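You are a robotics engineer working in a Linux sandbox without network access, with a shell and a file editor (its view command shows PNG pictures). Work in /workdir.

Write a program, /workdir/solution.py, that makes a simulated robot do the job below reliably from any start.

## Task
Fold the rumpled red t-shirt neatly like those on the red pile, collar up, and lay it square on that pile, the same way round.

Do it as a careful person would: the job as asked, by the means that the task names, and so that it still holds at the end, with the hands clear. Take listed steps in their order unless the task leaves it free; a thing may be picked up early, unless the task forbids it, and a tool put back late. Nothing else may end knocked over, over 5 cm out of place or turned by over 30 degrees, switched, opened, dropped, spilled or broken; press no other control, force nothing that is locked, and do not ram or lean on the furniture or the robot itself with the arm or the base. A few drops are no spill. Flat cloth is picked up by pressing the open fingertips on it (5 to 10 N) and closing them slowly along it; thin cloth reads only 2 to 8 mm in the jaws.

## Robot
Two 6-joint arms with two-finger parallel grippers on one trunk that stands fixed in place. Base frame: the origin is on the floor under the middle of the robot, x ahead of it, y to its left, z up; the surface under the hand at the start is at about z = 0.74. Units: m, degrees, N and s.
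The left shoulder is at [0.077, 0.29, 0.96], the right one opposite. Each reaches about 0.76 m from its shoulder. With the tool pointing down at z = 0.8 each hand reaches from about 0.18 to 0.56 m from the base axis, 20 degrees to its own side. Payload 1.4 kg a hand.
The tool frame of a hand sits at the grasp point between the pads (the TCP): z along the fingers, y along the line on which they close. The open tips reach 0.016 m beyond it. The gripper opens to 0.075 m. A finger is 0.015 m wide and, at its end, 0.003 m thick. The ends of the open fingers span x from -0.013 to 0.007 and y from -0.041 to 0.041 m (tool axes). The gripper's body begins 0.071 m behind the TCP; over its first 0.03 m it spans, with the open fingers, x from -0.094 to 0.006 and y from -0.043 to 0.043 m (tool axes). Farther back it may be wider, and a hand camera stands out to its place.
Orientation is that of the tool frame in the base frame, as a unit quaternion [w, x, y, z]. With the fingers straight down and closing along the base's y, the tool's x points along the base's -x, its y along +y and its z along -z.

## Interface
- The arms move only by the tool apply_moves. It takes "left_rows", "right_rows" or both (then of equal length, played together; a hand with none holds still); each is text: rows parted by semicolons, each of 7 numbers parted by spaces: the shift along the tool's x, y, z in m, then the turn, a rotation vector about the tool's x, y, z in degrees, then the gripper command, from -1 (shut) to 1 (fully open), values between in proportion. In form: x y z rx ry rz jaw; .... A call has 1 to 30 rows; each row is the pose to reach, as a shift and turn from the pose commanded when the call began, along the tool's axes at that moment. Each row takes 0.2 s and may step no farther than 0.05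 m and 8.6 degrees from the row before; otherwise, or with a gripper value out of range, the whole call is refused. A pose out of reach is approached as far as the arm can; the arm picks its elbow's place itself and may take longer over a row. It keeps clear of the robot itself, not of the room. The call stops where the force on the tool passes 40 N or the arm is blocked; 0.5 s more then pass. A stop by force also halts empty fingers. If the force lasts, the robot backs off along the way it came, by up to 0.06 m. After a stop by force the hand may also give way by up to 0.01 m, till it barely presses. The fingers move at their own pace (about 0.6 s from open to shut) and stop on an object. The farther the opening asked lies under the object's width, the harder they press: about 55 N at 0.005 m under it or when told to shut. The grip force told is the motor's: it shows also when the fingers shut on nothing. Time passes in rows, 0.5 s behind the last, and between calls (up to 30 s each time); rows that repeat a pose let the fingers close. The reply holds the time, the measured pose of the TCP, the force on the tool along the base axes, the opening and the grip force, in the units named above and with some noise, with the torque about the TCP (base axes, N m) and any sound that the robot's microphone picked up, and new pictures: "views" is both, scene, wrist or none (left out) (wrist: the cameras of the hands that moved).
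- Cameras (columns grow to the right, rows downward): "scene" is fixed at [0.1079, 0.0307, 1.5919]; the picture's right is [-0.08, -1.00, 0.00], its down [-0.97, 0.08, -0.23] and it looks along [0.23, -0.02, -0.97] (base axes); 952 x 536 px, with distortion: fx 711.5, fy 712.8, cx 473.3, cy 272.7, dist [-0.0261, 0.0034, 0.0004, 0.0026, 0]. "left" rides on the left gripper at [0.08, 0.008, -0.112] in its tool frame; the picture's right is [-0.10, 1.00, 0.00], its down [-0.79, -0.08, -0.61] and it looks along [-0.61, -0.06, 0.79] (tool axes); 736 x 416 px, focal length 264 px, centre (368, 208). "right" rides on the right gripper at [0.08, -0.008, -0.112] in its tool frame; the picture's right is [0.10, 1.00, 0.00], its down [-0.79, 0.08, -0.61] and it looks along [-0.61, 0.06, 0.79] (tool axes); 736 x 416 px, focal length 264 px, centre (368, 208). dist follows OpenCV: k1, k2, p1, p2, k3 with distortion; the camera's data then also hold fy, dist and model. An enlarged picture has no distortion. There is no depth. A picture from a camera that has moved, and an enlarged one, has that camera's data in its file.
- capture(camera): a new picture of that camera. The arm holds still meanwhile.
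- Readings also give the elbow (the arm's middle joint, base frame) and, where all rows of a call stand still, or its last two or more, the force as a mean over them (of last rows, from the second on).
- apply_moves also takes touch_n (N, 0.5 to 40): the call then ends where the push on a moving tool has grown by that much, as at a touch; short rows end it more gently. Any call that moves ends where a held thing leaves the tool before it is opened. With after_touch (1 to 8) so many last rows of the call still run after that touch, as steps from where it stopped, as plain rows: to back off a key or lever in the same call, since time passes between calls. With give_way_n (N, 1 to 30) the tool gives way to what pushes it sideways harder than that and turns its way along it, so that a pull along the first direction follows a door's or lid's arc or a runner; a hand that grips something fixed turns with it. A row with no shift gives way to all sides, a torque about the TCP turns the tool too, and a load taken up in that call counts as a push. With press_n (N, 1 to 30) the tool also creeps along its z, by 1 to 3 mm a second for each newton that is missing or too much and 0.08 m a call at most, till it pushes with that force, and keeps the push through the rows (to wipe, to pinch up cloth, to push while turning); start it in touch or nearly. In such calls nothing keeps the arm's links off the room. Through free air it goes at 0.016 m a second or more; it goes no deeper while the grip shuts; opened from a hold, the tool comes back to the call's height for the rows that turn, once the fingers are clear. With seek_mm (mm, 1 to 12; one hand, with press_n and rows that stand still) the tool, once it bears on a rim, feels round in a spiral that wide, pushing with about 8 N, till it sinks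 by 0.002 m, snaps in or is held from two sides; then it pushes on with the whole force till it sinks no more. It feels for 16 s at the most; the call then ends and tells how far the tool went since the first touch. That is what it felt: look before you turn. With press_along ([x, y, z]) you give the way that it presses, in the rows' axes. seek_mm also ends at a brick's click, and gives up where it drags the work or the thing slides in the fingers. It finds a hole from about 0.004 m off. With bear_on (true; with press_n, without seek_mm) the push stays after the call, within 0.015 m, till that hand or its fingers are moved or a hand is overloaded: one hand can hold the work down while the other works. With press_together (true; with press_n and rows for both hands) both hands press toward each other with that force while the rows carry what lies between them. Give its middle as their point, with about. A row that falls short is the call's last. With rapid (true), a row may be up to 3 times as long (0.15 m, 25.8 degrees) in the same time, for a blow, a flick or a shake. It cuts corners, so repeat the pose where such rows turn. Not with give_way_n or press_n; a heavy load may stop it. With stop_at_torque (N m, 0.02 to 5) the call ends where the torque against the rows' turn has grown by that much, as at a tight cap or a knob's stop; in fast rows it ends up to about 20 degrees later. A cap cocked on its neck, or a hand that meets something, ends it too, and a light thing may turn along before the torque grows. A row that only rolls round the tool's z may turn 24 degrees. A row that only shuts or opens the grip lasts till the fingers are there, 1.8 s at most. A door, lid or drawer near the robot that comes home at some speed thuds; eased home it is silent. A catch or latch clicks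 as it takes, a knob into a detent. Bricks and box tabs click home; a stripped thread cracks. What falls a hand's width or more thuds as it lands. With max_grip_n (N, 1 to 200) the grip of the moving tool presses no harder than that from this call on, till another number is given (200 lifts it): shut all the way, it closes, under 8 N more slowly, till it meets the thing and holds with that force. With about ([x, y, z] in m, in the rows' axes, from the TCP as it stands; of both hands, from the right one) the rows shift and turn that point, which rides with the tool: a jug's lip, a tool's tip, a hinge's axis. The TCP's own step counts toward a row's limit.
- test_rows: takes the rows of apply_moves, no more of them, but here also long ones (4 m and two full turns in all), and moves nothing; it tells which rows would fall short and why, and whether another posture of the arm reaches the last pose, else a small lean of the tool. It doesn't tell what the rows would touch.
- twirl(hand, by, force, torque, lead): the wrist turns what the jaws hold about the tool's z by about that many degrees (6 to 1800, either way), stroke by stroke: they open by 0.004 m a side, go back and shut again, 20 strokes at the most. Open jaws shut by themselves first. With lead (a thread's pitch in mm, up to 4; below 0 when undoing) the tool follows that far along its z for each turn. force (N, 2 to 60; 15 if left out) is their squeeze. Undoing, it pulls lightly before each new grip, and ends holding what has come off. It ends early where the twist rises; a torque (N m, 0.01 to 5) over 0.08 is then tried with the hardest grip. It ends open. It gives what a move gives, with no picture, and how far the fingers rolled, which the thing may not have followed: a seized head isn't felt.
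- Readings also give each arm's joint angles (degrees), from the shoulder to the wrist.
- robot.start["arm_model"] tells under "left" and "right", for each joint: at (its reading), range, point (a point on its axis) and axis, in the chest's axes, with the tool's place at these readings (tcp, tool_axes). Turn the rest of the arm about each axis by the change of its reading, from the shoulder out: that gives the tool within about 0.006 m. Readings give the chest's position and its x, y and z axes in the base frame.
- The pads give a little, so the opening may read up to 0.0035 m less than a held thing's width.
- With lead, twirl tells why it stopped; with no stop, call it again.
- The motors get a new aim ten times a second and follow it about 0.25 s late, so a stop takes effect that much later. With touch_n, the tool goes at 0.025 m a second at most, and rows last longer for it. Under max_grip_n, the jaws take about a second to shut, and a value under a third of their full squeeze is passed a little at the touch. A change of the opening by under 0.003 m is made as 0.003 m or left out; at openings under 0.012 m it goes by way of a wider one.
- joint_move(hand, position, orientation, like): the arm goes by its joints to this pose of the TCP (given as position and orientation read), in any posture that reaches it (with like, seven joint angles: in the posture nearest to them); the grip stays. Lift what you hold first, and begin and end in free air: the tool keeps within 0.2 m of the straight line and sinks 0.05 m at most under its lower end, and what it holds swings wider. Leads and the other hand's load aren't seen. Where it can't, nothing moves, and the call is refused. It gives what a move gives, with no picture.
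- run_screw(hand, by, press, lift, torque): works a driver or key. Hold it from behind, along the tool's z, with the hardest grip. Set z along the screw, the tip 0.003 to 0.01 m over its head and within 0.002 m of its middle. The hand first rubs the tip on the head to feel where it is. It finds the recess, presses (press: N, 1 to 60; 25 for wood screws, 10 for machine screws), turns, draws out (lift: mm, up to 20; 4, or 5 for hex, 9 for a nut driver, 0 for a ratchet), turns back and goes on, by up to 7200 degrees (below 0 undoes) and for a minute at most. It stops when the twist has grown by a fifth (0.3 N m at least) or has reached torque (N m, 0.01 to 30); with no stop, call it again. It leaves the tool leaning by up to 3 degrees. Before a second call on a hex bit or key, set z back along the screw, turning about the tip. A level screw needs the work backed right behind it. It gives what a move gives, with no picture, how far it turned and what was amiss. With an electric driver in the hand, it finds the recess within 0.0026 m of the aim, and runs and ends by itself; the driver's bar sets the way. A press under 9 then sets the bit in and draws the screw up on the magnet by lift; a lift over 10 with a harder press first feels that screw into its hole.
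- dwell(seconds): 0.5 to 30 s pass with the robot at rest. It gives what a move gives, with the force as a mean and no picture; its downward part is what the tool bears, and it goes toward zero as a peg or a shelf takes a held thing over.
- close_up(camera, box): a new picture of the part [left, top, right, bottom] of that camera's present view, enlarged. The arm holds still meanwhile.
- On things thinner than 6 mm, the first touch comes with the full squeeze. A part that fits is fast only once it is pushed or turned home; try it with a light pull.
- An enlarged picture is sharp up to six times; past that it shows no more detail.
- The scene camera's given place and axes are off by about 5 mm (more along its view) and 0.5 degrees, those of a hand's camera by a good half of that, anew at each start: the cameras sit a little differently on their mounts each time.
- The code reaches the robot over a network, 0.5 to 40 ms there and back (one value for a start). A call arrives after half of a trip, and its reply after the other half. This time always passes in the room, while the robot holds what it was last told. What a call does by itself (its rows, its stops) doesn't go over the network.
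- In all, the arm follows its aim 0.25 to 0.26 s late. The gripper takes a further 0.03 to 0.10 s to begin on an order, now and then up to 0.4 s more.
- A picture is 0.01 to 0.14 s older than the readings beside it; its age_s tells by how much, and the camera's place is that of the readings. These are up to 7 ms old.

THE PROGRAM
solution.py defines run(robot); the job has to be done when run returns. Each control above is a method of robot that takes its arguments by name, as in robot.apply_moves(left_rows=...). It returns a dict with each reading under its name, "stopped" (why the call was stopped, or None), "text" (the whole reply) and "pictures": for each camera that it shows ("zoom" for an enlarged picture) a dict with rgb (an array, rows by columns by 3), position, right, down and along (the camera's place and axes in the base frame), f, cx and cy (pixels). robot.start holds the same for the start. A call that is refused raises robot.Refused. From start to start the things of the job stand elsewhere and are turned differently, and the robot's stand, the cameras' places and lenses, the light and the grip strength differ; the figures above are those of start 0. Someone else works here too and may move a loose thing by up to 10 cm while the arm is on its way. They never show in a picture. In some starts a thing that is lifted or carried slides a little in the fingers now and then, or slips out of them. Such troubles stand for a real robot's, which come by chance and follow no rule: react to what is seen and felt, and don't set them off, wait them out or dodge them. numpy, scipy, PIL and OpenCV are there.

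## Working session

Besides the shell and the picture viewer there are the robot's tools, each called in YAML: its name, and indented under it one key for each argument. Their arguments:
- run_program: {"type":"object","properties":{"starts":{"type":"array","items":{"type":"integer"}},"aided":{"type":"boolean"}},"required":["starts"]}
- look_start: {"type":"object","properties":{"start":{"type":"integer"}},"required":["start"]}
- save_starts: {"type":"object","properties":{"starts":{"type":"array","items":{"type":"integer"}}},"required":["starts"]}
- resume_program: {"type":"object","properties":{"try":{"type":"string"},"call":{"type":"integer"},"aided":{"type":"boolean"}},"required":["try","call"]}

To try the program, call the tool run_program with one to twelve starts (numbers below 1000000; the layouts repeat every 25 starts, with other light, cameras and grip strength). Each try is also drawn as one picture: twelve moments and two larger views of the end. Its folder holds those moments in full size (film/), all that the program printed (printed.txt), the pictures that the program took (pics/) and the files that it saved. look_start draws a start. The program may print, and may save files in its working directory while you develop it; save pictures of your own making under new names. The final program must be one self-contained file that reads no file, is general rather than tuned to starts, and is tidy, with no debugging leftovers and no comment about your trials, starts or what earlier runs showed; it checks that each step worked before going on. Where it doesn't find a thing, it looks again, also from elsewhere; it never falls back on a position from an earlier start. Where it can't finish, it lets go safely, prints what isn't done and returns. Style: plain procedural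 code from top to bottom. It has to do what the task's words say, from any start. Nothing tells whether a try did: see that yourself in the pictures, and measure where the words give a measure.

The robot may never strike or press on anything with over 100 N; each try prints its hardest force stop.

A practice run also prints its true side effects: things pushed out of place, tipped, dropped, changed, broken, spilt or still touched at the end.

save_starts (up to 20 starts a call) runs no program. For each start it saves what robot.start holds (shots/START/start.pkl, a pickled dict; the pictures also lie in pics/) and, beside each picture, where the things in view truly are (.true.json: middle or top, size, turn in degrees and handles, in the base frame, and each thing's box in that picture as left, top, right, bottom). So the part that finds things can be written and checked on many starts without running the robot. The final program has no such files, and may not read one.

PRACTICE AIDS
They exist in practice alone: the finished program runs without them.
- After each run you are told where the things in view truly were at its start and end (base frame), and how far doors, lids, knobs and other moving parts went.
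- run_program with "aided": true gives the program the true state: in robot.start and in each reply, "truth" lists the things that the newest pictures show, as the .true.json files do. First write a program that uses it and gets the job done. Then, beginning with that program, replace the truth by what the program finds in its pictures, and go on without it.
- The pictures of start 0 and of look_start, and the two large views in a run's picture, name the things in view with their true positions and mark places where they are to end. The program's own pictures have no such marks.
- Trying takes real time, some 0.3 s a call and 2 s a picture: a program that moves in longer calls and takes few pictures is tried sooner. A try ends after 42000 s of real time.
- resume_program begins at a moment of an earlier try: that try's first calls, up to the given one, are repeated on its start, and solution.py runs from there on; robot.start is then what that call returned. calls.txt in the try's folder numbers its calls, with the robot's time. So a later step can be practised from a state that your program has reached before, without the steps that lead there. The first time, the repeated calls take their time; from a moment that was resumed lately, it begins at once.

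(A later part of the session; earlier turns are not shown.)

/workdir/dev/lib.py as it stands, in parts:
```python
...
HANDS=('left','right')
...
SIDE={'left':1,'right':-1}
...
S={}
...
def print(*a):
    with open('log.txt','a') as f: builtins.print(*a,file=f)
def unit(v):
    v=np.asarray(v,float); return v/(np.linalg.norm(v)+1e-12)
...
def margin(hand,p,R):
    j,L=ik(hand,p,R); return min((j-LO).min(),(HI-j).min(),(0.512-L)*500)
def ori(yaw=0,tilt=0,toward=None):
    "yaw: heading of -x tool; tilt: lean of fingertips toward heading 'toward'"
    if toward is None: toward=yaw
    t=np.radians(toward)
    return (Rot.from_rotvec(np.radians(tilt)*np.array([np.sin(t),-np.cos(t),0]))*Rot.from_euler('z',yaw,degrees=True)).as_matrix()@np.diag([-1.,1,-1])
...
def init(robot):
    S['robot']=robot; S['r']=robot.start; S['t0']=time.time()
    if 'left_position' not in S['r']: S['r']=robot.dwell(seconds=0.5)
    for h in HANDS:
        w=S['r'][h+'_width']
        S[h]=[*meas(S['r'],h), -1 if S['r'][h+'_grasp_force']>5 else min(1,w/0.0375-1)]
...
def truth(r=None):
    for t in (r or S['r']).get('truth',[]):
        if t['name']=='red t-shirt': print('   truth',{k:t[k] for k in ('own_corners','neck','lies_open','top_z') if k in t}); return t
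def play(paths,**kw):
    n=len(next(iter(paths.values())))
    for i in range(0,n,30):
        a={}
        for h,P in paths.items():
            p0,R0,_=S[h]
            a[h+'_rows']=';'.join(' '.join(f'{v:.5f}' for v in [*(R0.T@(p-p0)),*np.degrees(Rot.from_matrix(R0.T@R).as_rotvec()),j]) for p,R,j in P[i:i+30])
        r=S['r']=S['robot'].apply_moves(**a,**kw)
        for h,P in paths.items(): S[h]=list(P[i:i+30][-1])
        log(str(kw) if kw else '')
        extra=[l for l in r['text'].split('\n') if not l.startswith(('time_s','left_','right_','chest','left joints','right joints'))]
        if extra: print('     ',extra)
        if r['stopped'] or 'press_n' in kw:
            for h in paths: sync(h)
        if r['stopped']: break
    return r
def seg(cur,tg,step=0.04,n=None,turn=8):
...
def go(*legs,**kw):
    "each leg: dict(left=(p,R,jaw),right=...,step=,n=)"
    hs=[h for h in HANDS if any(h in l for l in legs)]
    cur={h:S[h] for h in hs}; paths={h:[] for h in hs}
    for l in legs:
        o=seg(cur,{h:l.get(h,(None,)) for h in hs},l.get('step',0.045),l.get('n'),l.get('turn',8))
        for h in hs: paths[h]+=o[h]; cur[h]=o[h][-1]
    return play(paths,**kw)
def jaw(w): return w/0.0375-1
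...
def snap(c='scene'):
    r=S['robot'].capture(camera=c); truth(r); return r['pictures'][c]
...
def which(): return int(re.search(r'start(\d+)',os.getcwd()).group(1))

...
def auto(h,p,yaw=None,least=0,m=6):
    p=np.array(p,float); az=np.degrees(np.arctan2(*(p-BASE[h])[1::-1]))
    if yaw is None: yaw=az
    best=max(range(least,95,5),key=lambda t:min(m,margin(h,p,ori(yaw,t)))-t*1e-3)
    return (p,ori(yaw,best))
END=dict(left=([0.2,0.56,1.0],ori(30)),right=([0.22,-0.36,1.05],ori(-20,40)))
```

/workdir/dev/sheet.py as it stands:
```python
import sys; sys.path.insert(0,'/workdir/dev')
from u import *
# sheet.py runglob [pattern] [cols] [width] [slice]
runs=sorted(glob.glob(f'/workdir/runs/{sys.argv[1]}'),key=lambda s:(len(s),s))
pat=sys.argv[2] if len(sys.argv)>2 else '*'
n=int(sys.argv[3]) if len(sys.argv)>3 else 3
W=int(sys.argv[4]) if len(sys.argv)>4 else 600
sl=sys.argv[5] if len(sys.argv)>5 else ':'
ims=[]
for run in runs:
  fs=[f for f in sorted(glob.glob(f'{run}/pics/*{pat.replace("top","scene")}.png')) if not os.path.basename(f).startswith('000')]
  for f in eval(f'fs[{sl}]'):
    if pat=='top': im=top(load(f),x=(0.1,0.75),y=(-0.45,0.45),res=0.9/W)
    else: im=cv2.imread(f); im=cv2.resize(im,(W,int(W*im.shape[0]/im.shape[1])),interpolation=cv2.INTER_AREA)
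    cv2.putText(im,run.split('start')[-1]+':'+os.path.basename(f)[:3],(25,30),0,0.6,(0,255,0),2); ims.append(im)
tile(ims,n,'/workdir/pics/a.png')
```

View /workdir/pics/a.png

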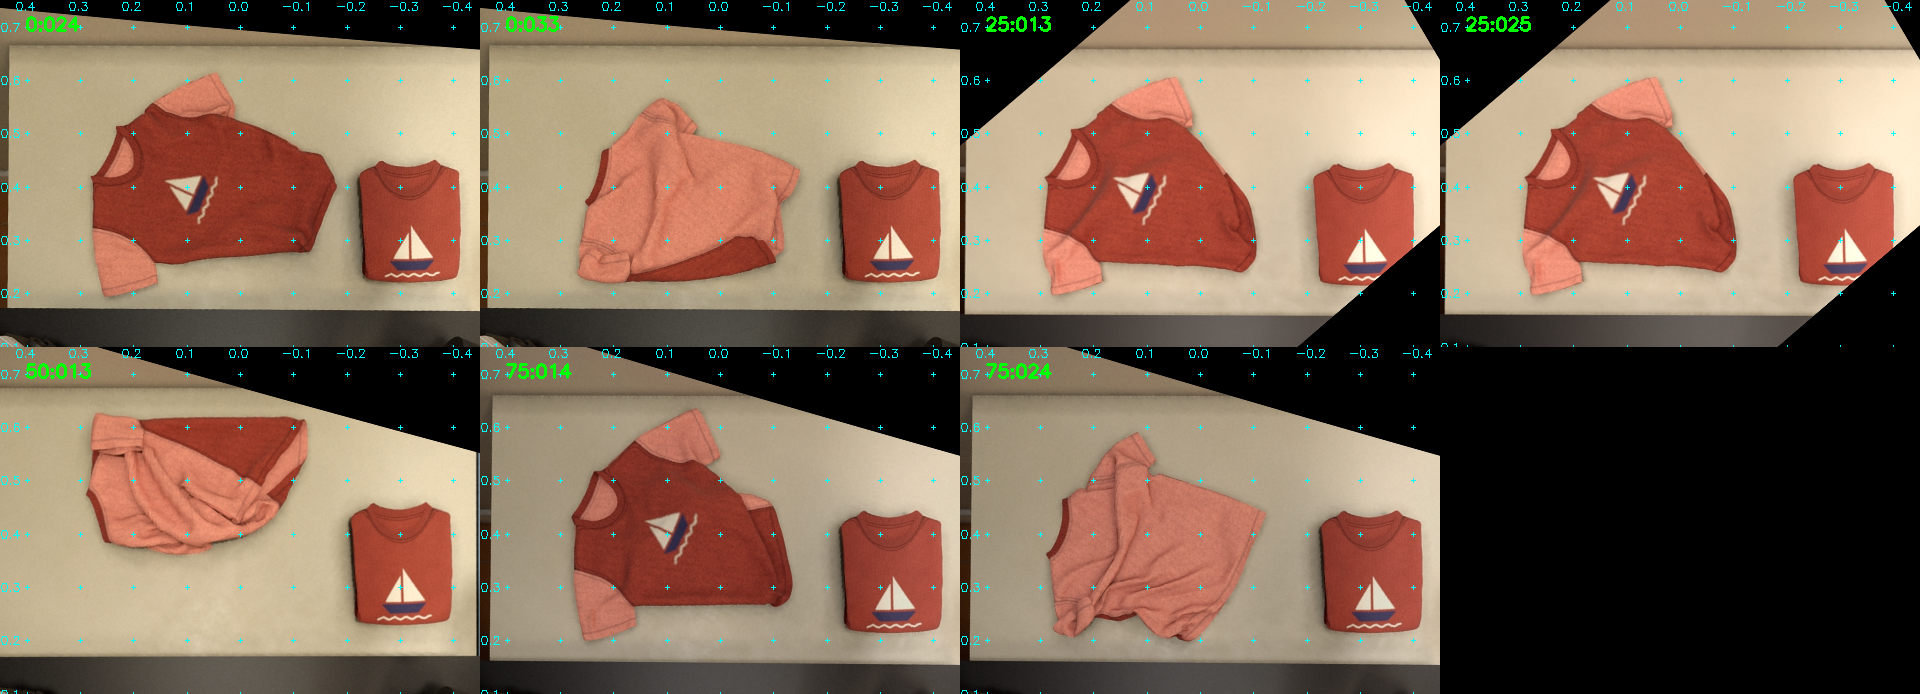

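```bash
cd /workdir; grep -n -i -B2 -A1 "stop\|force" runs/009_start25/log.txt | cut -c1-330 | head; cat > solution.py <<'E'
import sys; sys.path.insert(0,'/workdir/dev')
from lib import *
from lib import print
def both(x,z,d,y=0.08,least=0,dx=0,dz=0,roll=0,**k):
    o=dict(left=auto('left',[x+dx,y+d/2,z+dz],-10,least),right=auto('right',[x,y-d/2,z],10,least))
    if roll:
        for h in HANDS:
            p=o[h][0]; Z=Rot.from_euler('z',SIDE[h]*roll,degrees=True).as_matrix()
            f=lambda t:ori(-10*SIDE[h],t)@Z
            o[h]=(p,f(max(range(least,95,5),key=lambda t:min(6,margin(h,p,f(t)))-t*1e-3)))
    return dict(o,**k)
def look(robot):
    r=robot.capture(camera='scene'); t=truth(r); return np.array(t['own_corners'])[:,:2],np.array(t['neck'])[:2]
def rel(end=END): 
    go(dict(left=(S['left'][0]+[0,0,0.003],None,0),right=(S['right'][0]+[0,0,0.003],None,0)),{h:(S[h][0]+[0,0,0.005],) for h in HANDS},{h:(S[h][0]+[0,0,0.08],) for h in HANDS},end)
def pinch(tg,w=0.03,z0=0.756,pre=()):
    go(*pre,{h:([*xy,0.81],R,jaw(w)) for h,(xy,R) in tg.items()},{h:([*xy,0.772],) for h,(xy,R) in tg.items()},{h:([*xy,z0],) for h,(xy,R) in tg.items()})
    for k in range(4):
        F={h:S['r'][h+'_contact_force'][2] for h in tg}
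        leg={h:(S[h][0]+[0,0,min(0.004,(F[h]-11)/2000)],) for h in tg}
        if min(F.values())>6: break
        go(leg)
    go({h:(leg[h][0]+0.002*S[h][1][:,0]*[1,1,0],None,-1) for h in tg},{h:(leg[h][0],) for h in tg})
def run(robot):
    init(robot); v=which()//25
    hem=(0.297,-0.046)
    pinch(dict(right=(hem,ori(55,0))),0.03,z0=0.759,pre=[dict(left=([0.27,0.3,0.9],ori(0)),right=([*hem,0.9],ori(55,0)))])
    go(dict(right=([hem[0],hem[1]-0.02,0.845],)),dict(right=auto('right',[0.30,-0.24,0.86],15)))
    c,n=look(robot)
    cuff=c[3]+[0.025,-0.028]
    pinch(dict(left=(cuff,ori(0,0))),0.03,z0=0.757)
    d=0.38; k=dict(y=-0.03)
    go(dict(left=([*cuff,0.845],)),both(0.42,1.1,0.35,**k),both(0.58,1.15,d,dz=0.04,**k),both(0.54,1.05,d,dz=0.04,**k),both(0.39,0.87,d,dz=0.02,**k),both(0.28,0.82,d,dx=-0.04,dz=-0.05,**k))
    rel(dict(left=([0.27,0.36,0.9],ori(0)),right=([0.3,-0.33,0.93],ori(0)))); c,n=look(robot)
    b=unit(c[2]-c[3]); a=np.array([-b[1],b[0]])
    w,k=[(0.115,0.06),(0.14,0.072)][v%2]
    pl=n-w*b-k*a; pr=n+w*b-k*a
    hd=np.degrees(np.arctan2(a[1],a[0])); print(pl,pr,hd)
    roll=0 if v<2 else 80
    if v<2: pinch(dict(left=(pl,ori(hd-10,0)),right=(pr,auto('right',[*pr,0.81],hd-10)[1])),0.03,z0=0.757)
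    else:
        pinch(dict(left=(pl,ori(hd-90,0)),right=(pr,auto('right',[*pr,0.81],hd-60)[1])),0.03,z0=0.757)
    d=2*w-0.02; k=dict(y=0.08,roll=roll)
    def bo(*a,**kk):
        o=both(*a,**kk)
        if roll:
            p=o['right'][0]; Z=Rot.from_euler('z',70,degrees=True).as_matrix(); f=lambda t:ori(10,t)@Z
            o['right']=(p,f(max(range(0,95,5),key=lambda t:min(6,margin('right',p,f(t)))-t*1e-3)))
        return o
    go({h:(S[h][0]+[0,0,0.045],) for h in HANDS},bo(0.45,1.0,d,**k),bo(0.54,1.18,d,**k),bo(0.60,1.16,d,n=4,**k))
    snap('left'); snap('right')
    go(bo(0.57,1.09,d,**k),bo(0.42,0.93,d,**k),bo(0.28,0.795,d,**k),bo(0.23,0.768,d,n=2,**k))
    snap('left'); snap('right')
    rel(); c,n=look(robot)
E
```

```text
10-   truth {'own_corners': [[0.347, -0.035, 0.742], [0.435, -0.044, 0.742], [0.603, 0.063, 0.741], [0.215, 0.285, 0.741]], 'neck': [0.464, 0.268, 0.742], 'lies_open': 0.72, 'top_z': 0.775}
11-[0.65763739 0.23413233] [ 0.43977045 -0.00992299]
12:[595] t=28.8  | l [0.615 0.264 0.845] e=[-42.  29.  88.] 4.3 F=[10.0, -0.3, -0.6] w=0.0312 | r [ 0.422 -0.04   0.849] e=[-18. -30.  92.] 4.1 F=[3.8, 2.7, 1.6] w=0.0288  stopped in row 15 (left hand): the force on the tool passed its limit at 53 N (the readings are from after the stop); the commanded pose is now the measured o
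13:      ['stops so far: 1, the hardest at 53 N', 'stopped in row 15 (left hand): the force on the tool passed its limit at 53 N (the readings are from after the stop); the commanded pose is now the measured one']
14-[597] t=29.5  | l [0.617 0.263 0.842] e=[ 2. -0.  2.] 0.6 F=[-6.1, 0.8, 1.4] w=0.0312 | r [ 0.422 -0.04   0.846] e=[-1.  0.  1.] 0.1 F=[-2.4, -1.3, 1.8] w=0.0288  
15:      ['stops so far: 1, the hardest at 53 N']
16-[599] t=30.2  | l [0.617 0.263 0.837] e=[ 2. -0.  2.] 0.6 F=[3.6, 0.2, 0.4] w=0.0312 | r [ 0.422 -0.04   0.842] e=[0. 0. 1.] 0.0 F=[7.0, 5.2, 1.6] w=0.0288  
17:      ['stops so far: 1, the hardest at 53 N']
18-[601] t=31.0  | l [0.617 0.263 0.833] e=[ 2. -0.  2.] 0.7 F=[2.2, 0.3, 1.2] w=0.0312 | r [ 0.422 -0.04   0.838] e=[0. 0. 1.] 0.0 F=[3.6, 2.8, 0.1] w=0.0288  
19:      ['stops so far: 1, the hardest at 53 N']
```

run_program:
  starts: [0,25,50,75]
  aided: true

```text
start 0: the program ran to its end; ended at 34 s after 19 calls; force stops 0; side effects: none; picture: runs/010_start0/film.png
truly, at the start (base frame, m): red t-shirt middle [0.372, 0.009, 0.762], its own corners (two of the hem, then the upper outer ends) [[0.334, -0.031, 0.743], [0.374, 0.016, 0.742], [0.426, -0.036, 0.741], [0.289, 0.1, 0.741]], the middle of its top edge [0.402, 0.059, 0.742], 22% lying open; folded red t-shirt middle [0.333, -0.297, 0.771], turned -89.0 degrees; folded red t-shirt middle [0.344, -0.304, 0.75], turned -91.0 degrees
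truly, at the end (base frame, m): red t-shirt middle [0.349, 0.079, 0.749], its own corners (two of the hem, then the upper outer ends) [[0.502, 0.162, 0.742], [0.519, -0.07, 0.745], [0.327, -0.049, 0.757], [0.314, 0.224, 0.758]], the middle of its top edge [0.284, 0.085, 0.767], 66% lying open; folded red t-shirt middle [0.333, -0.297, 0.771], turned -89.0 degrees; folded red t-shirt middle [0.344, -0.304, 0.75], turned -91.0 degrees; bolt pack middle [0.23, -0.547, 0.748], turned -83.0 degrees; fuse pack middle [0.305, -0.547, 0.748], turned -95.0 degrees; balancer pack middle [0.385, -0.547, 0.749], turned -86.0 degrees; flat card box inner wall middle [0.31, -0.657, 0.741], turned to -0.0 degrees (shut 90.0, open 0.0)
truly, parts that move: flat card box inner wall turns from 90 (shut) to 0 (open) degrees: -0 at the start, -0 to -0 on the way, -0 at the end

start 25: the program ran to its end; ended at 36 s after 20 calls; force stops 0; side effects: none; picture: runs/010_start25/film.png
truly, at the start (base frame, m): red t-shirt middle [0.372, 0.009, 0.762], its own corners (two of the hem, then the upper outer ends) [[0.334, -0.031, 0.743], [0.374, 0.016, 0.742], [0.426, -0.036, 0.741], [0.289, 0.1, 0.741]], the middle of its top edge [0.402, 0.059, 0.742], 22% lying open; folded red t-shirt middle [0.333, -0.297, 0.771], turned -89.0 degrees; folded red t-shirt middle [0.344, -0.304, 0.75], turned -91.0 degrees
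truly, at the end (base frame, m): red t-shirt middle [0.445, 0.203, 0.758], its own corners (two of the hem, then the upper outer ends) [[0.568, 0.28, 0.742], [0.468, 0.163, 0.741], [0.598, 0.216, 0.759], [0.325, 0.2, 0.757]], the middle of its top edge [0.359, 0.254, 0.75], 36% lying open; folded red t-shirt middle [0.333, -0.297, 0.771], turned -89.0 degrees; folded red t-shirt middle [0.344, -0.304, 0.75], turned -91.0 degrees; fuse pack middle [0.305, -0.547, 0.748], turned -95.0 degrees; balancer pack middle [0.385, -0.547, 0.749], turned -86.0 degrees; flat card box inner wall middle [0.31, -0.657, 0.741], turned to -0.0 degrees (shut 90.0, open 0.0)
truly, parts that move: flat card box inner wall turns from 90 (shut) to 0 (open) degrees: -0 at the start, -0 to -0 on the way, -0 at the end

start 50: the program ran to its end; ended at 30 s after 20 calls; force stops 0; side effects: tee is still touched; picture: runs/010_start50/film.png
truly, at the start (base frame, m): red t-shirt middle [0.372, 0.009, 0.762], its own corners (two of the hem, then the upper outer ends) [[0.334, -0.031, 0.743], [0.374, 0.016, 0.742], [0.426, -0.036, 0.741], [0.289, 0.1, 0.741]], the middle of its top edge [0.402, 0.059, 0.742], 22% lying open; folded red t-shirt middle [0.333, -0.297, 0.771], turned -89.0 degrees; folded red t-shirt middle [0.344, -0.304, 0.75], turned -91.0 degrees
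truly, at the end (base frame, m): red t-shirt middle [0.3, -0.185, 0.763], its own corners (two of the hem, then the upper outer ends) [[0.313, -0.212, 0.748], [0.413, -0.248, 0.741], [0.472, -0.248, 0.747], [0.108, -0.036, 0.729]], the middle of its top edge [0.342, -0.117, 0.742], 31% lying open; folded red t-shirt middle [0.323, -0.34, 0.75], turned -94.0 degrees; folded red t-shirt middle [0.309, -0.336, 0.771], turned -92.0 degrees; balancer pack middle [0.385, -0.547, 0.749], turned -86.0 degrees; fuse pack middle [0.305, -0.547, 0.748], turned -95.0 degrees; bolt pack middle [0.23, -0.547, 0.748], turned -83.0 degrees
truly, parts that move: flat card box inner wall turns from 90 (shut) to 0 (open) degrees: -0 at the start, -0 to -0 on the way, -0 at the end; flat card box wall top turns from 90 (shut) to 0 (open) degrees: -0 at the start, -0 to -0 on the way, -0 at the end; flat card box front wall turns from 90 (shut) to 0 (open) degrees: -0 at the start, -0 to -0 on the way, -0 at the end

start 75: the program ran to its end; ended at 39 s after 22 calls; force stops 0; side effects: none; picture: runs/010_start75/film.png
truly, at the start (base frame, m): red t-shirt middle [0.372, 0.009, 0.762], its own corners (two of the hem, then the upper outer ends) [[0.334, -0.031, 0.743], [0.374, 0.016, 0.742], [0.426, -0.036, 0.741], [0.289, 0.1, 0.741]], the middle of its top edge [0.402, 0.059, 0.742], 22% lying open; folded red t-shirt middle [0.333, -0.297, 0.771], turned -89.0 degrees; folded red t-shirt middle [0.344, -0.304, 0.75], turned -91.0 degrees
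truly, at the end (base frame, m): red t-shirt middle [0.371, 0.091, 0.749], its own corners (two of the hem, then the upper outer ends) [[0.574, 0.23, 0.742], [0.566, -0.063, 0.749], [0.305, -0.074, 0.741], [0.259, 0.265, 0.741]], the middle of its top edge [0.302, 0.088, 0.755], 74% lying open; folded red t-shirt middle [0.333, -0.297, 0.771], turned -89.0 degrees; folded red t-shirt middle [0.344, -0.304, 0.75], turned -91.0 degrees; bolt pack middle [0.23, -0.547, 0.748], turned -83.0 degrees; fuse pack middle [0.305, -0.547, 0.748], turned -95.0 degrees; balancer pack middle [0.385, -0.547, 0.749], turned -86.0 degrees; flat card box inner wall middle [0.31, -0.657, 0.741], turned to -0.0 degrees (shut 90.0, open 0.0)
truly, parts that move: flat card box inner wall turns from 90 (shut) to 0 (open) degrees: -0 at the start, -0 to -0 on the way, -0 at the end
```

```bash
cd /workdir; grep -v truth runs/010_start0/log.txt | cut -c1-200; grep -h "!!\|\['" runs/010*/log.txt; python3 dev/sheet.py '010_*' top 4 480 1:
```

```text
[23] t=2.8  | l [0.27  0.299 0.9  ] e=[ 0. -1. -0.] 0.3 F=[2.6, 0.1, 0.2] w=0.075 | r [ 0.295 -0.047  0.762] e=[-2. -1.  3.] 0.3 F=[-2.1, -0.7, 8.2] w=0.0296  
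[108] t=4.2  | l [0.27  0.299 0.9  ] e=[ 0. -1. -0.] 0.3 F=[2.8, -0.1, 0.4] w=0.075 | r [ 0.293 -0.048  0.762] e=[-4. -2.  4.] 0.4 F=[-0.1, -0.5, 9.1] w=0.003  
[213] t=6.4  | l [0.27  0.299 0.9  ] e=[ 0. -1. -0.] 0.4 F=[1.8, 0.0, -0.3] w=0.075 | r [ 0.296 -0.239  0.86 ] e=[-4.  1.  0.] 0.2 F=[4.7, 3.4, -0.7] w=0.0029  
[311] t=8.8  | l [0.278 0.034 0.76 ] e=[-1.  2.  3.] 0.5 F=[-0.7, 1.4, 13.6] w=0.0298 | r [ 0.296 -0.239  0.86 ] e=[-4.  1. -0.] 0.1 F=[1.4, 1.3, 0.2] w=0.0029  
[350] t=9.7  | l [0.277 0.03  0.76 ] e=[-2. -2.  2.] 0.8 F=[0.5, 1.0, 6.3] w=0.0034 | r [ 0.296 -0.239  0.86 ] e=[-4.  1. -0.] 0.1 F=[1.5, 1.5, -0.5] w=0.0029  
[523] t=16.0  | l [0.243 0.155 0.772] e=[ 3. -5.  2.] 1.4 F=[3.4, -2.9, -1.9] w=0.0034 | r [ 0.281 -0.218  0.821] e=[1. 2. 1.] 1.0 F=[3.9, 1.7, -0.4] w=0.003  
[546] t=18.3  | l [0.267 0.359 0.903] e=[-3. -1.  3.] 0.3 F=[-4.4, -2.4, -2.3] w=0.0374 | r [ 0.303 -0.329  0.931] e=[3. 1. 1.] 0.3 F=[-5.0, 0.6, -1.7] w=0.038  
[0.34657039 0.15918887] [0.53355148 0.02525578] 54.38627263825415
[573] t=21.8  | l [0.348 0.158 0.759] e=[ 1. -1.  2.] 0.4 F=[2.6, 0.6, 10.1] w=0.0283 | r [0.536 0.025 0.764] e=[2. 0. 7.] 0.9 F=[-4.1, -3.3, 7.1] w=0.0289  
[592] t=22.7  | l [0.349 0.156 0.759] e=[ 2. -3.  2.] 0.9 F=[-0.5, 1.3, 8.1] w=0.0029 | r [0.537 0.028 0.762] e=[4. 3. 7.] 1.8 F=[3.0, 2.6, 6.3] w=0.0017  
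[668] t=27.0  | l [0.598 0.185 1.159] e=[-2.  0. -1.] 0.8 F=[-7.4, 0.7, -5.2] w=0.0027 | r [ 0.6   -0.026  1.157] e=[-0. -1. -3.] 0.4 F=[5.0, 4.1, 3.6] w=0.0017  
[741] t=30.8  | l [0.23  0.184 0.767] e=[-0. -1. -1.] 0.8 F=[2.3, -1.6, -0.5] w=0.0027 | r [ 0.234 -0.024  0.767] e=[ 4.  1. -1.] 0.4 F=[3.2, 3.1, 2.2] w=0.0017  
[774] t=34.2  | l [0.199 0.559 1.002] e=[-1. -1.  2.] 0.6 F=[-2.3, -4.6, -3.3] w=0.0376 | r [ 0.221 -0.36   1.05 ] e=[ 1. -0. -0.] 0.3 F=[-1.0, 1.3, -4.6] w=0.0378  
      ['left hand out of reach, approached as far as the arm can: row 1 (row 1: the arm would meet the other arm; short by 0.013 m and 0.0 degrees)']
      ['right hand out of reach, approached as far as the arm can: row 3 (row 3: joint 4 at its end (1 is at the shoulder); short by 0.027 m and 0.0 degrees)']
```

View /workdir/pics/a.png

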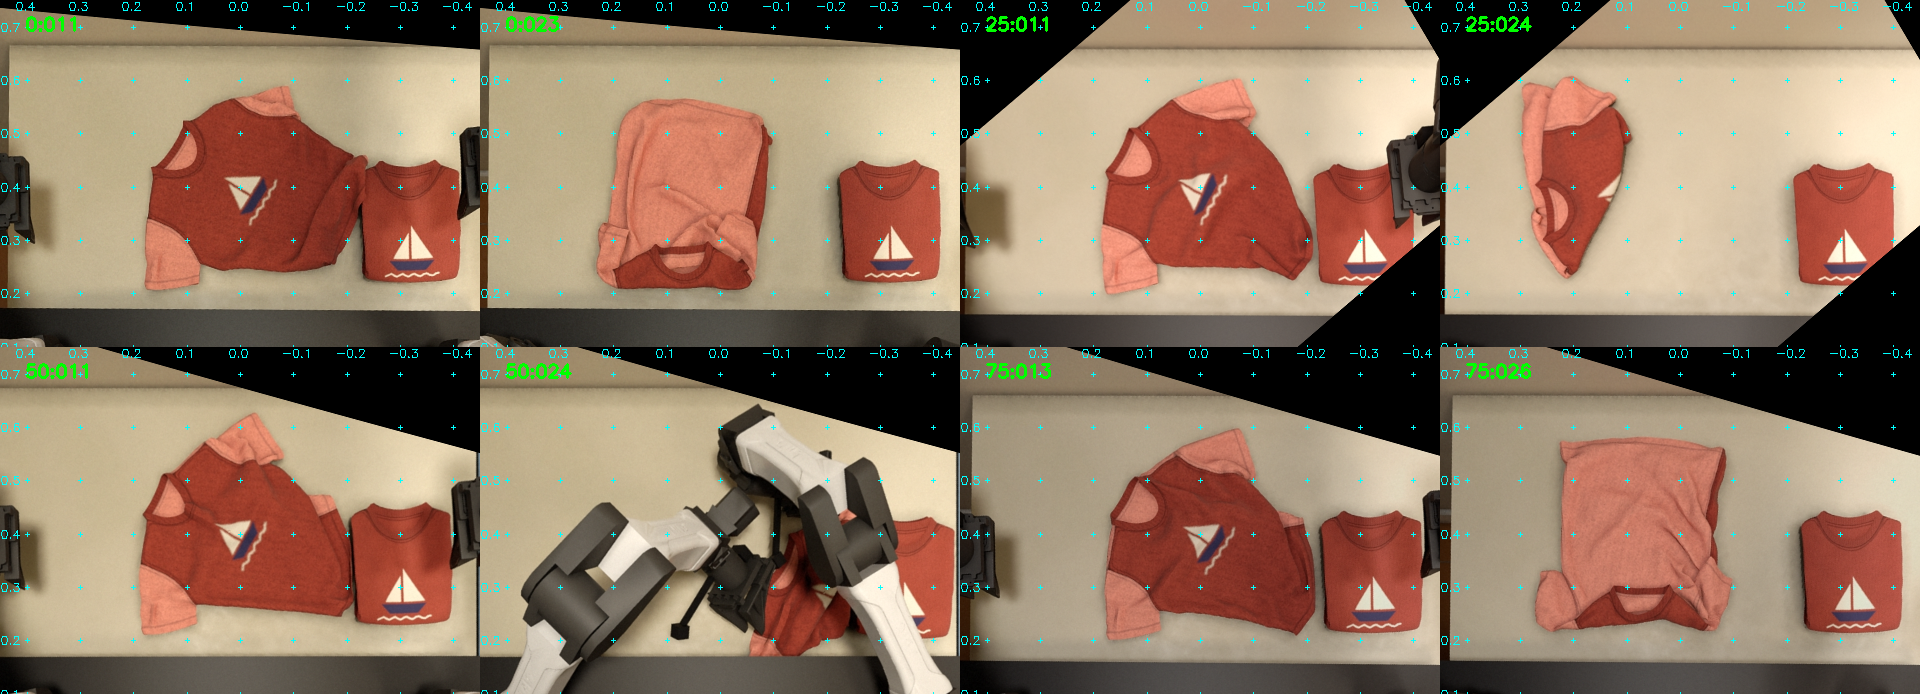

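```bash
cd /workdir; grep -v truth runs/010_start25/log.txt | cut -c1-200 | sed -n 8,13p; python3 - <<'E'
s=open('dev/lib.py').read()
s=s.replace("        if r['stopped']: break\n","        if r['stopped'] or 'out of reach' in r['text']:\n            snap(); raise SystemExit\n")
s+='''
def both(x,z,d,y=0.08,least=0,dx=0,dz=0,yl=-10,yr=10,**k):
    return dict(left=auto('left',[x+dx,y+d/2,z+dz],yl,least),right=auto('right',[x,y-d/2,z],yr,least),**k)
def look():
    r=S['robot'].capture(camera='scene'); t=truth(r); return np.array(t['own_corners'])[:,:2],np.array(t['neck'])[:2],np.array(t['centre'])[:2]
def rel(end=END,w=0.04,hs=None):
    hs=hs or list(end)
    go({h:(S[h][0]+[0,0,0.003],None,jaw(w)) for h in hs},{h:(S[h][0]+[0,0,0.006],) for h in hs},{h:(S[h][0]+[0,0,0.05],) for h in hs},end)
def pinch(tg,w=0.03,z0=0.756,pre=()):
    go(*pre,{h:([*xy,0.81],R,jaw(w)) for h,(xy,R) in tg.items()},{h:([*xy,z0+0.015],) for h,(xy,R) in tg.items()},{h:([*xy,z0],) for h,(xy,R) in tg.items()})
    for k in range(4):
        F={h:S['r'][h+'_contact_force'][2] for h in tg}
        leg={h:(S[h][0]+[0,0,min(0.004,(F[h]-11)/2000)],) for h in tg}
        if min(F.values())>6: break
        go(leg)
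    go({h:(leg[h][0]+0.002*S[h][1][:,0]*[1,1,0],None,-1) for h in tg},{h:(leg[h][0],) for h in tg},{h:(leg[h][0]+[0,0,0.002],) for h in tg})
def at(h,xy,yaw=None,least=0): return (np.array(xy),auto(h,[*xy,0.81],yaw,least)[1])
def up(*hs,dz=0.045): return {h:(S[h][0]+[0,0,dz],) for h in hs or HANDS}
'''
open('dev/lib.py','w').write(s)
E
cat > solution.py <<'E'
import sys; sys.path.insert(0,'/workdir/dev')
from lib import *
from lib import print
def run(robot):
    init(robot); v=which()//25
    hem=(0.297,-0.046)
    pinch(dict(right=(hem,ori(55,0))),0.03,z0=0.759,pre=[dict(left=([0.27,0.3,0.9],ori(0)),right=([*hem,0.9],ori(55,0)))])
    go(dict(right=([hem[0],hem[1]-0.02,0.845],)),dict(right=auto('right',[0.30,-0.24,0.86],15)))
    c,n,m=look()
    cuff=c[3]+[0.025,-0.028]
    pinch(dict(left=(cuff,ori(0,0))),0.03,z0=0.757)
    d=0.38; k=dict(y=0.0)
    go(dict(left=([*cuff,0.845],)),both(0.42,1.1,0.35,**k),both(0.58,1.15,d,dz=0.04,**k),both(0.54,1.07,d,dz=0.04,**k),both(0.37,0.88,d,dz=0.02,**k),both(0.27,0.80,d,dx=-0.03,dz=-0.02,**k))
    rel(dict(right=([0.3,-0.33,0.93],ori(0)))); c,n,m=look()
    pr=c[2]+0.028*unit(m-c[2])
    pinch(dict(right=at('right',pr)))
    d=[0.42,0.44][v%2]; k=dict(y=0.12)
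    go(up('right'),both(0.45,1.0,d-0.03,dx=-0.06,**k),both(0.55,1.16,d,**k),both(0.58,1.13,d,n=3,**k),both(0.53,1.04,d,**k),both(0.34,0.85,d,**k),both(0.24,0.775,d,**k))
    if v<2:
        rel(dict(left=([0.27,0.42,0.9],ori(0)))); c,n,m=look()
        pl=c[1]+0.033*unit(m-c[1])
        pinch(dict(left=at('left',pl)))
        d=[0.32,0.35][v]; k=dict(y=0.1)
        go(up(),both(0.4,1.0,0.27,dx=0.12,**k),both(0.56,1.23,d,dz=-0.07,**k),both(0.59,1.22,d,dz=-0.07,n=3,**k),both(0.54,1.13,d,dz=-0.07,**k),both(0.35,0.93,d,dz=-0.07,**k),both(0.23,0.77,d,dx=0.07,**k))
        look()
    else:
        rel(); c,n,m=look()
        pl=c[0]+0.033*unit(m-c[0]); pr=c[1]+0.033*unit(m-c[1])
        pinch(dict(left=at('left',pl,-10),right=at('right',pr,10)))
        d=np.linalg.norm(pl-pr)-0.015; k=dict(y=0.1)
        if v==2: go(up(),both(0.4,1.0,d,**k),both(0.29,1.21,d,**k),both(0.24,1.19,d,n=4,**k),both(0.25,1.14,d,**k),both(0.42,0.96,d,**k),both(0.58,0.79,d,**k),both(0.61,0.77,d,**k))
        else: go(up(),both(0.5,1.0,d,**k),both(0.56,1.21,d,**k),both(0.6,1.19,d,n=4,**k),both(0.59,1.14,d,**k),both(0.42,0.96,d,**k),both(0.26,0.79,d,**k),both(0.23,0.77,d,**k))
    rel(); look()
E
```

```text
[0.31508685 0.17273827] [0.55290931 0.02495303] 58.142771979962276
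[555] t=22.2  | l [0.315 0.173 0.759] e=[-0.  1.  2.] 0.3 F=[-3.1, 1.8, 8.2] w=0.0288 | r [0.555 0.027 0.763] e=[2. 2. 6.] 0.8 F=[-4.4, -2.3, 5.5] w=0.028  
[567] t=22.9  | l [0.315 0.173 0.759] e=[-0.  1.  3.] 0.2 F=[-3.1, 1.9, 10.1] w=0.0288 | r [0.557 0.029 0.762] e=[4. 4. 8.] 1.3 F=[-4.1, -3.9, 8.5] w=0.028  
[595] t=24.4  | l [0.317 0.17  0.758] e=[ 2. -2.  3.] 1.0 F=[-0.1, -0.2, 9.4] w=0.0024 | r [0.558 0.031 0.762] e=[5. 6. 9.] 1.7 F=[-6.6, -3.7, 6.5] w=0.0  
[663] t=28.9  | l [0.597 0.21  1.158] e=[-3.  0. -2.] 0.9 F=[-7.2, 1.7, -6.7] w=0.002 | r [ 0.599 -0.049  1.159] e=[-1.  1. -1.] 0.2 F=[9.4, 5.0, 5.1] w=0.0  
[730] t=32.8  | l [0.231 0.209 0.768] e=[ 1. -1.  0.] 0.5 F=[2.3, 0.1, -0.9] w=0.002 | r [ 0.229 -0.05   0.767] e=[-1. -0. -1.] 0.4 F=[2.6, 3.0, -0.2] w=0.0  
```

run_program:
  starts: [0,25,50,75]
  aided: true

```text
start 0: the program ran to its end; ended at 46 s after 22 calls; force stops 0; side effects: none; picture: runs/011_start0/film.png
truly, at the start (base frame, m): red t-shirt middle [0.372, 0.009, 0.762], its own corners (two of the hem, then the upper outer ends) [[0.334, -0.031, 0.743], [0.374, 0.016, 0.742], [0.426, -0.036, 0.741], [0.289, 0.1, 0.741]], the middle of its top edge [0.402, 0.059, 0.742], 22% lying open; folded red t-shirt middle [0.333, -0.297, 0.771], turned -89.0 degrees; folded red t-shirt middle [0.344, -0.304, 0.75], turned -91.0 degrees
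truly, at the end (base frame, m): red t-shirt middle [0.472, 0.251, 0.76], its own corners (two of the hem, then the upper outer ends) [[0.605, 0.267, 0.742], [0.562, 0.208, 0.742], [0.507, 0.249, 0.785], [0.403, 0.244, 0.741]], the middle of its top edge [0.392, 0.344, 0.767], 34% lying open; folded red t-shirt middle [0.333, -0.297, 0.771], turned -89.0 degrees; folded red t-shirt middle [0.344, -0.304, 0.75], turned -91.0 degrees; bolt pack middle [0.23, -0.547, 0.748], turned -83.0 degrees; fuse pack middle [0.305, -0.547, 0.748], turned -95.0 degrees; balancer pack middle [0.385, -0.547, 0.749], turned -86.0 degrees; flat card box inner wall middle [0.31, -0.657, 0.741], turned to -0.0 degrees (shut 90.0, open 0.0)
truly, parts that move: flat card box inner wall turns from 90 (shut) to 0 (open) degrees: -0 at the start, -0 to -0 on the way, -0 at the end

start 25: the program ran to its end; ended at 50 s after 23 calls; force stops 0; side effects: none; picture: runs/011_start25/film.png
truly, at the start (base frame, m): red t-shirt middle [0.372, 0.009, 0.762], its own corners (two of the hem, then the upper outer ends) [[0.334, -0.031, 0.743], [0.374, 0.016, 0.742], [0.426, -0.036, 0.741], [0.289, 0.1, 0.741]], the middle of its top edge [0.402, 0.059, 0.742], 22% lying open; folded red t-shirt middle [0.333, -0.297, 0.771], turned -89.0 degrees; folded red t-shirt middle [0.344, -0.304, 0.75], turned -91.0 degrees
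truly, at the end (base frame, m): red t-shirt middle [0.374, 0.056, 0.75], its own corners (two of the hem, then the upper outer ends) [[0.529, 0.24, 0.75], [0.305, 0.251, 0.752], [0.26, -0.06, 0.762], [0.565, -0.035, 0.741]], the middle of its top edge [0.333, -0.045, 0.742], 67% lying open; folded red t-shirt middle [0.333, -0.297, 0.771], turned -89.0 degrees; folded red t-shirt middle [0.344, -0.304, 0.75], turned -91.0 degrees; balancer pack middle [0.385, -0.547, 0.749], turned -86.0 degrees; flat card box inner wall middle [0.31, -0.657, 0.741], turned to -0.0 degrees (shut 90.0, open 0.0)
truly, parts that move: flat card box inner wall turns from 90 (shut) to 0 (open) degrees: -0 at the start, -0 to -0 on the way, -0 at the end

start 50: the program ran to its end; ended at 48 s after 21 calls; force stops 1, the hardest at 40 N; side effects: tee is still touched; picture: runs/011_start50/film.png
truly, at the start (base frame, m): red t-shirt middle [0.372, 0.009, 0.762], its own corners (two of the hem, then the upper outer ends) [[0.334, -0.031, 0.743], [0.374, 0.016, 0.742], [0.426, -0.036, 0.741], [0.289, 0.1, 0.741]], the middle of its top edge [0.402, 0.059, 0.742], 22% lying open; folded red t-shirt middle [0.333, -0.297, 0.771], turned -89.0 degrees; folded red t-shirt middle [0.344, -0.304, 0.75], turned -91.0 degrees
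truly, at the end (base frame, m): red t-shirt middle [0.408, 0.08, 0.749], its own corners (two of the hem, then the upper outer ends) [[0.593, 0.208, 0.787], [0.602, -0.022, 0.772], [0.335, -0.076, 0.741], [0.321, 0.232, 0.741]], the middle of its top edge [0.221, 0.074, 0.742], 81% lying open; folded red t-shirt middle [0.333, -0.297, 0.771], turned -89.0 degrees; folded red t-shirt middle [0.344, -0.304, 0.75], turned -91.0 degrees
truly, parts that move: flat card box inner wall turns from 90 (shut) to 0 (open) degrees: -0 at the start, -0 to -0 on the way, -0 at the end; flat card box wall top turns from 90 (shut) to 0 (open) degrees: -0 at the start, -0 to -0 on the way, -0 at the end; flat card box front wall turns from 90 (shut) to 0 (open) degrees: -0 at the start, -0 to -0 on the way, -0 at the end; flat card box left front ear turns from 90 (shut) to 0 (open) degrees: -0 at the start, -0 to -0 on the way, -0 at the end

start 75: the program ran to its end; ended at 50 s after 24 calls; force stops 0; side effects: none; picture: runs/011_start75/film.png
truly, at the start (base frame, m): red t-shirt middle [0.372, 0.009, 0.762], its own corners (two of the hem, then the upper outer ends) [[0.334, -0.031, 0.743], [0.374, 0.016, 0.742], [0.426, -0.036, 0.741], [0.289, 0.1, 0.741]], the middle of its top edge [0.402, 0.059, 0.742], 22% lying open; folded red t-shirt middle [0.333, -0.297, 0.771], turned -89.0 degrees; folded red t-shirt middle [0.344, -0.304, 0.75], turned -91.0 degrees
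truly, at the end (base frame, m): red t-shirt middle [0.392, 0.112, 0.747], its own corners (two of the hem, then the upper outer ends) [[0.27, 0.227, 0.748], [0.259, -0.03, 0.749], [0.502, -0.053, 0.747], [0.517, 0.264, 0.764]], the middle of its top edge [0.579, 0.12, 0.742], 72% lying open; folded red t-shirt middle [0.333, -0.297, 0.771], turned -89.0 degrees; folded red t-shirt middle [0.344, -0.304, 0.75], turned -91.0 degrees
truly, parts that move: flat card box inner wall turns from 90 (shut) to 0 (open) degrees: -0 at the start, -0 to -0 on the way, -0 at the end; flat card box left front ear turns from 90 (shut) to 0 (open) degrees: -0 at the start, -0 to -0 on the way, -0 at the end
```

```bash
cd /workdir; grep "!!\|\['" runs/011*/log.txt; python3 dev/sheet.py '011_*' top 4 480 1:
```

```text
runs/011_start50/log.txt:      ['the left forearm leant on something, up to 22 N', 'stops so far: 1, the hardest at 40 N', 'stopped in row 3 (left hand): the force on the tool passed its limit at 40 N (the readings are from after the stop); the commanded pose is now the measured one']
```

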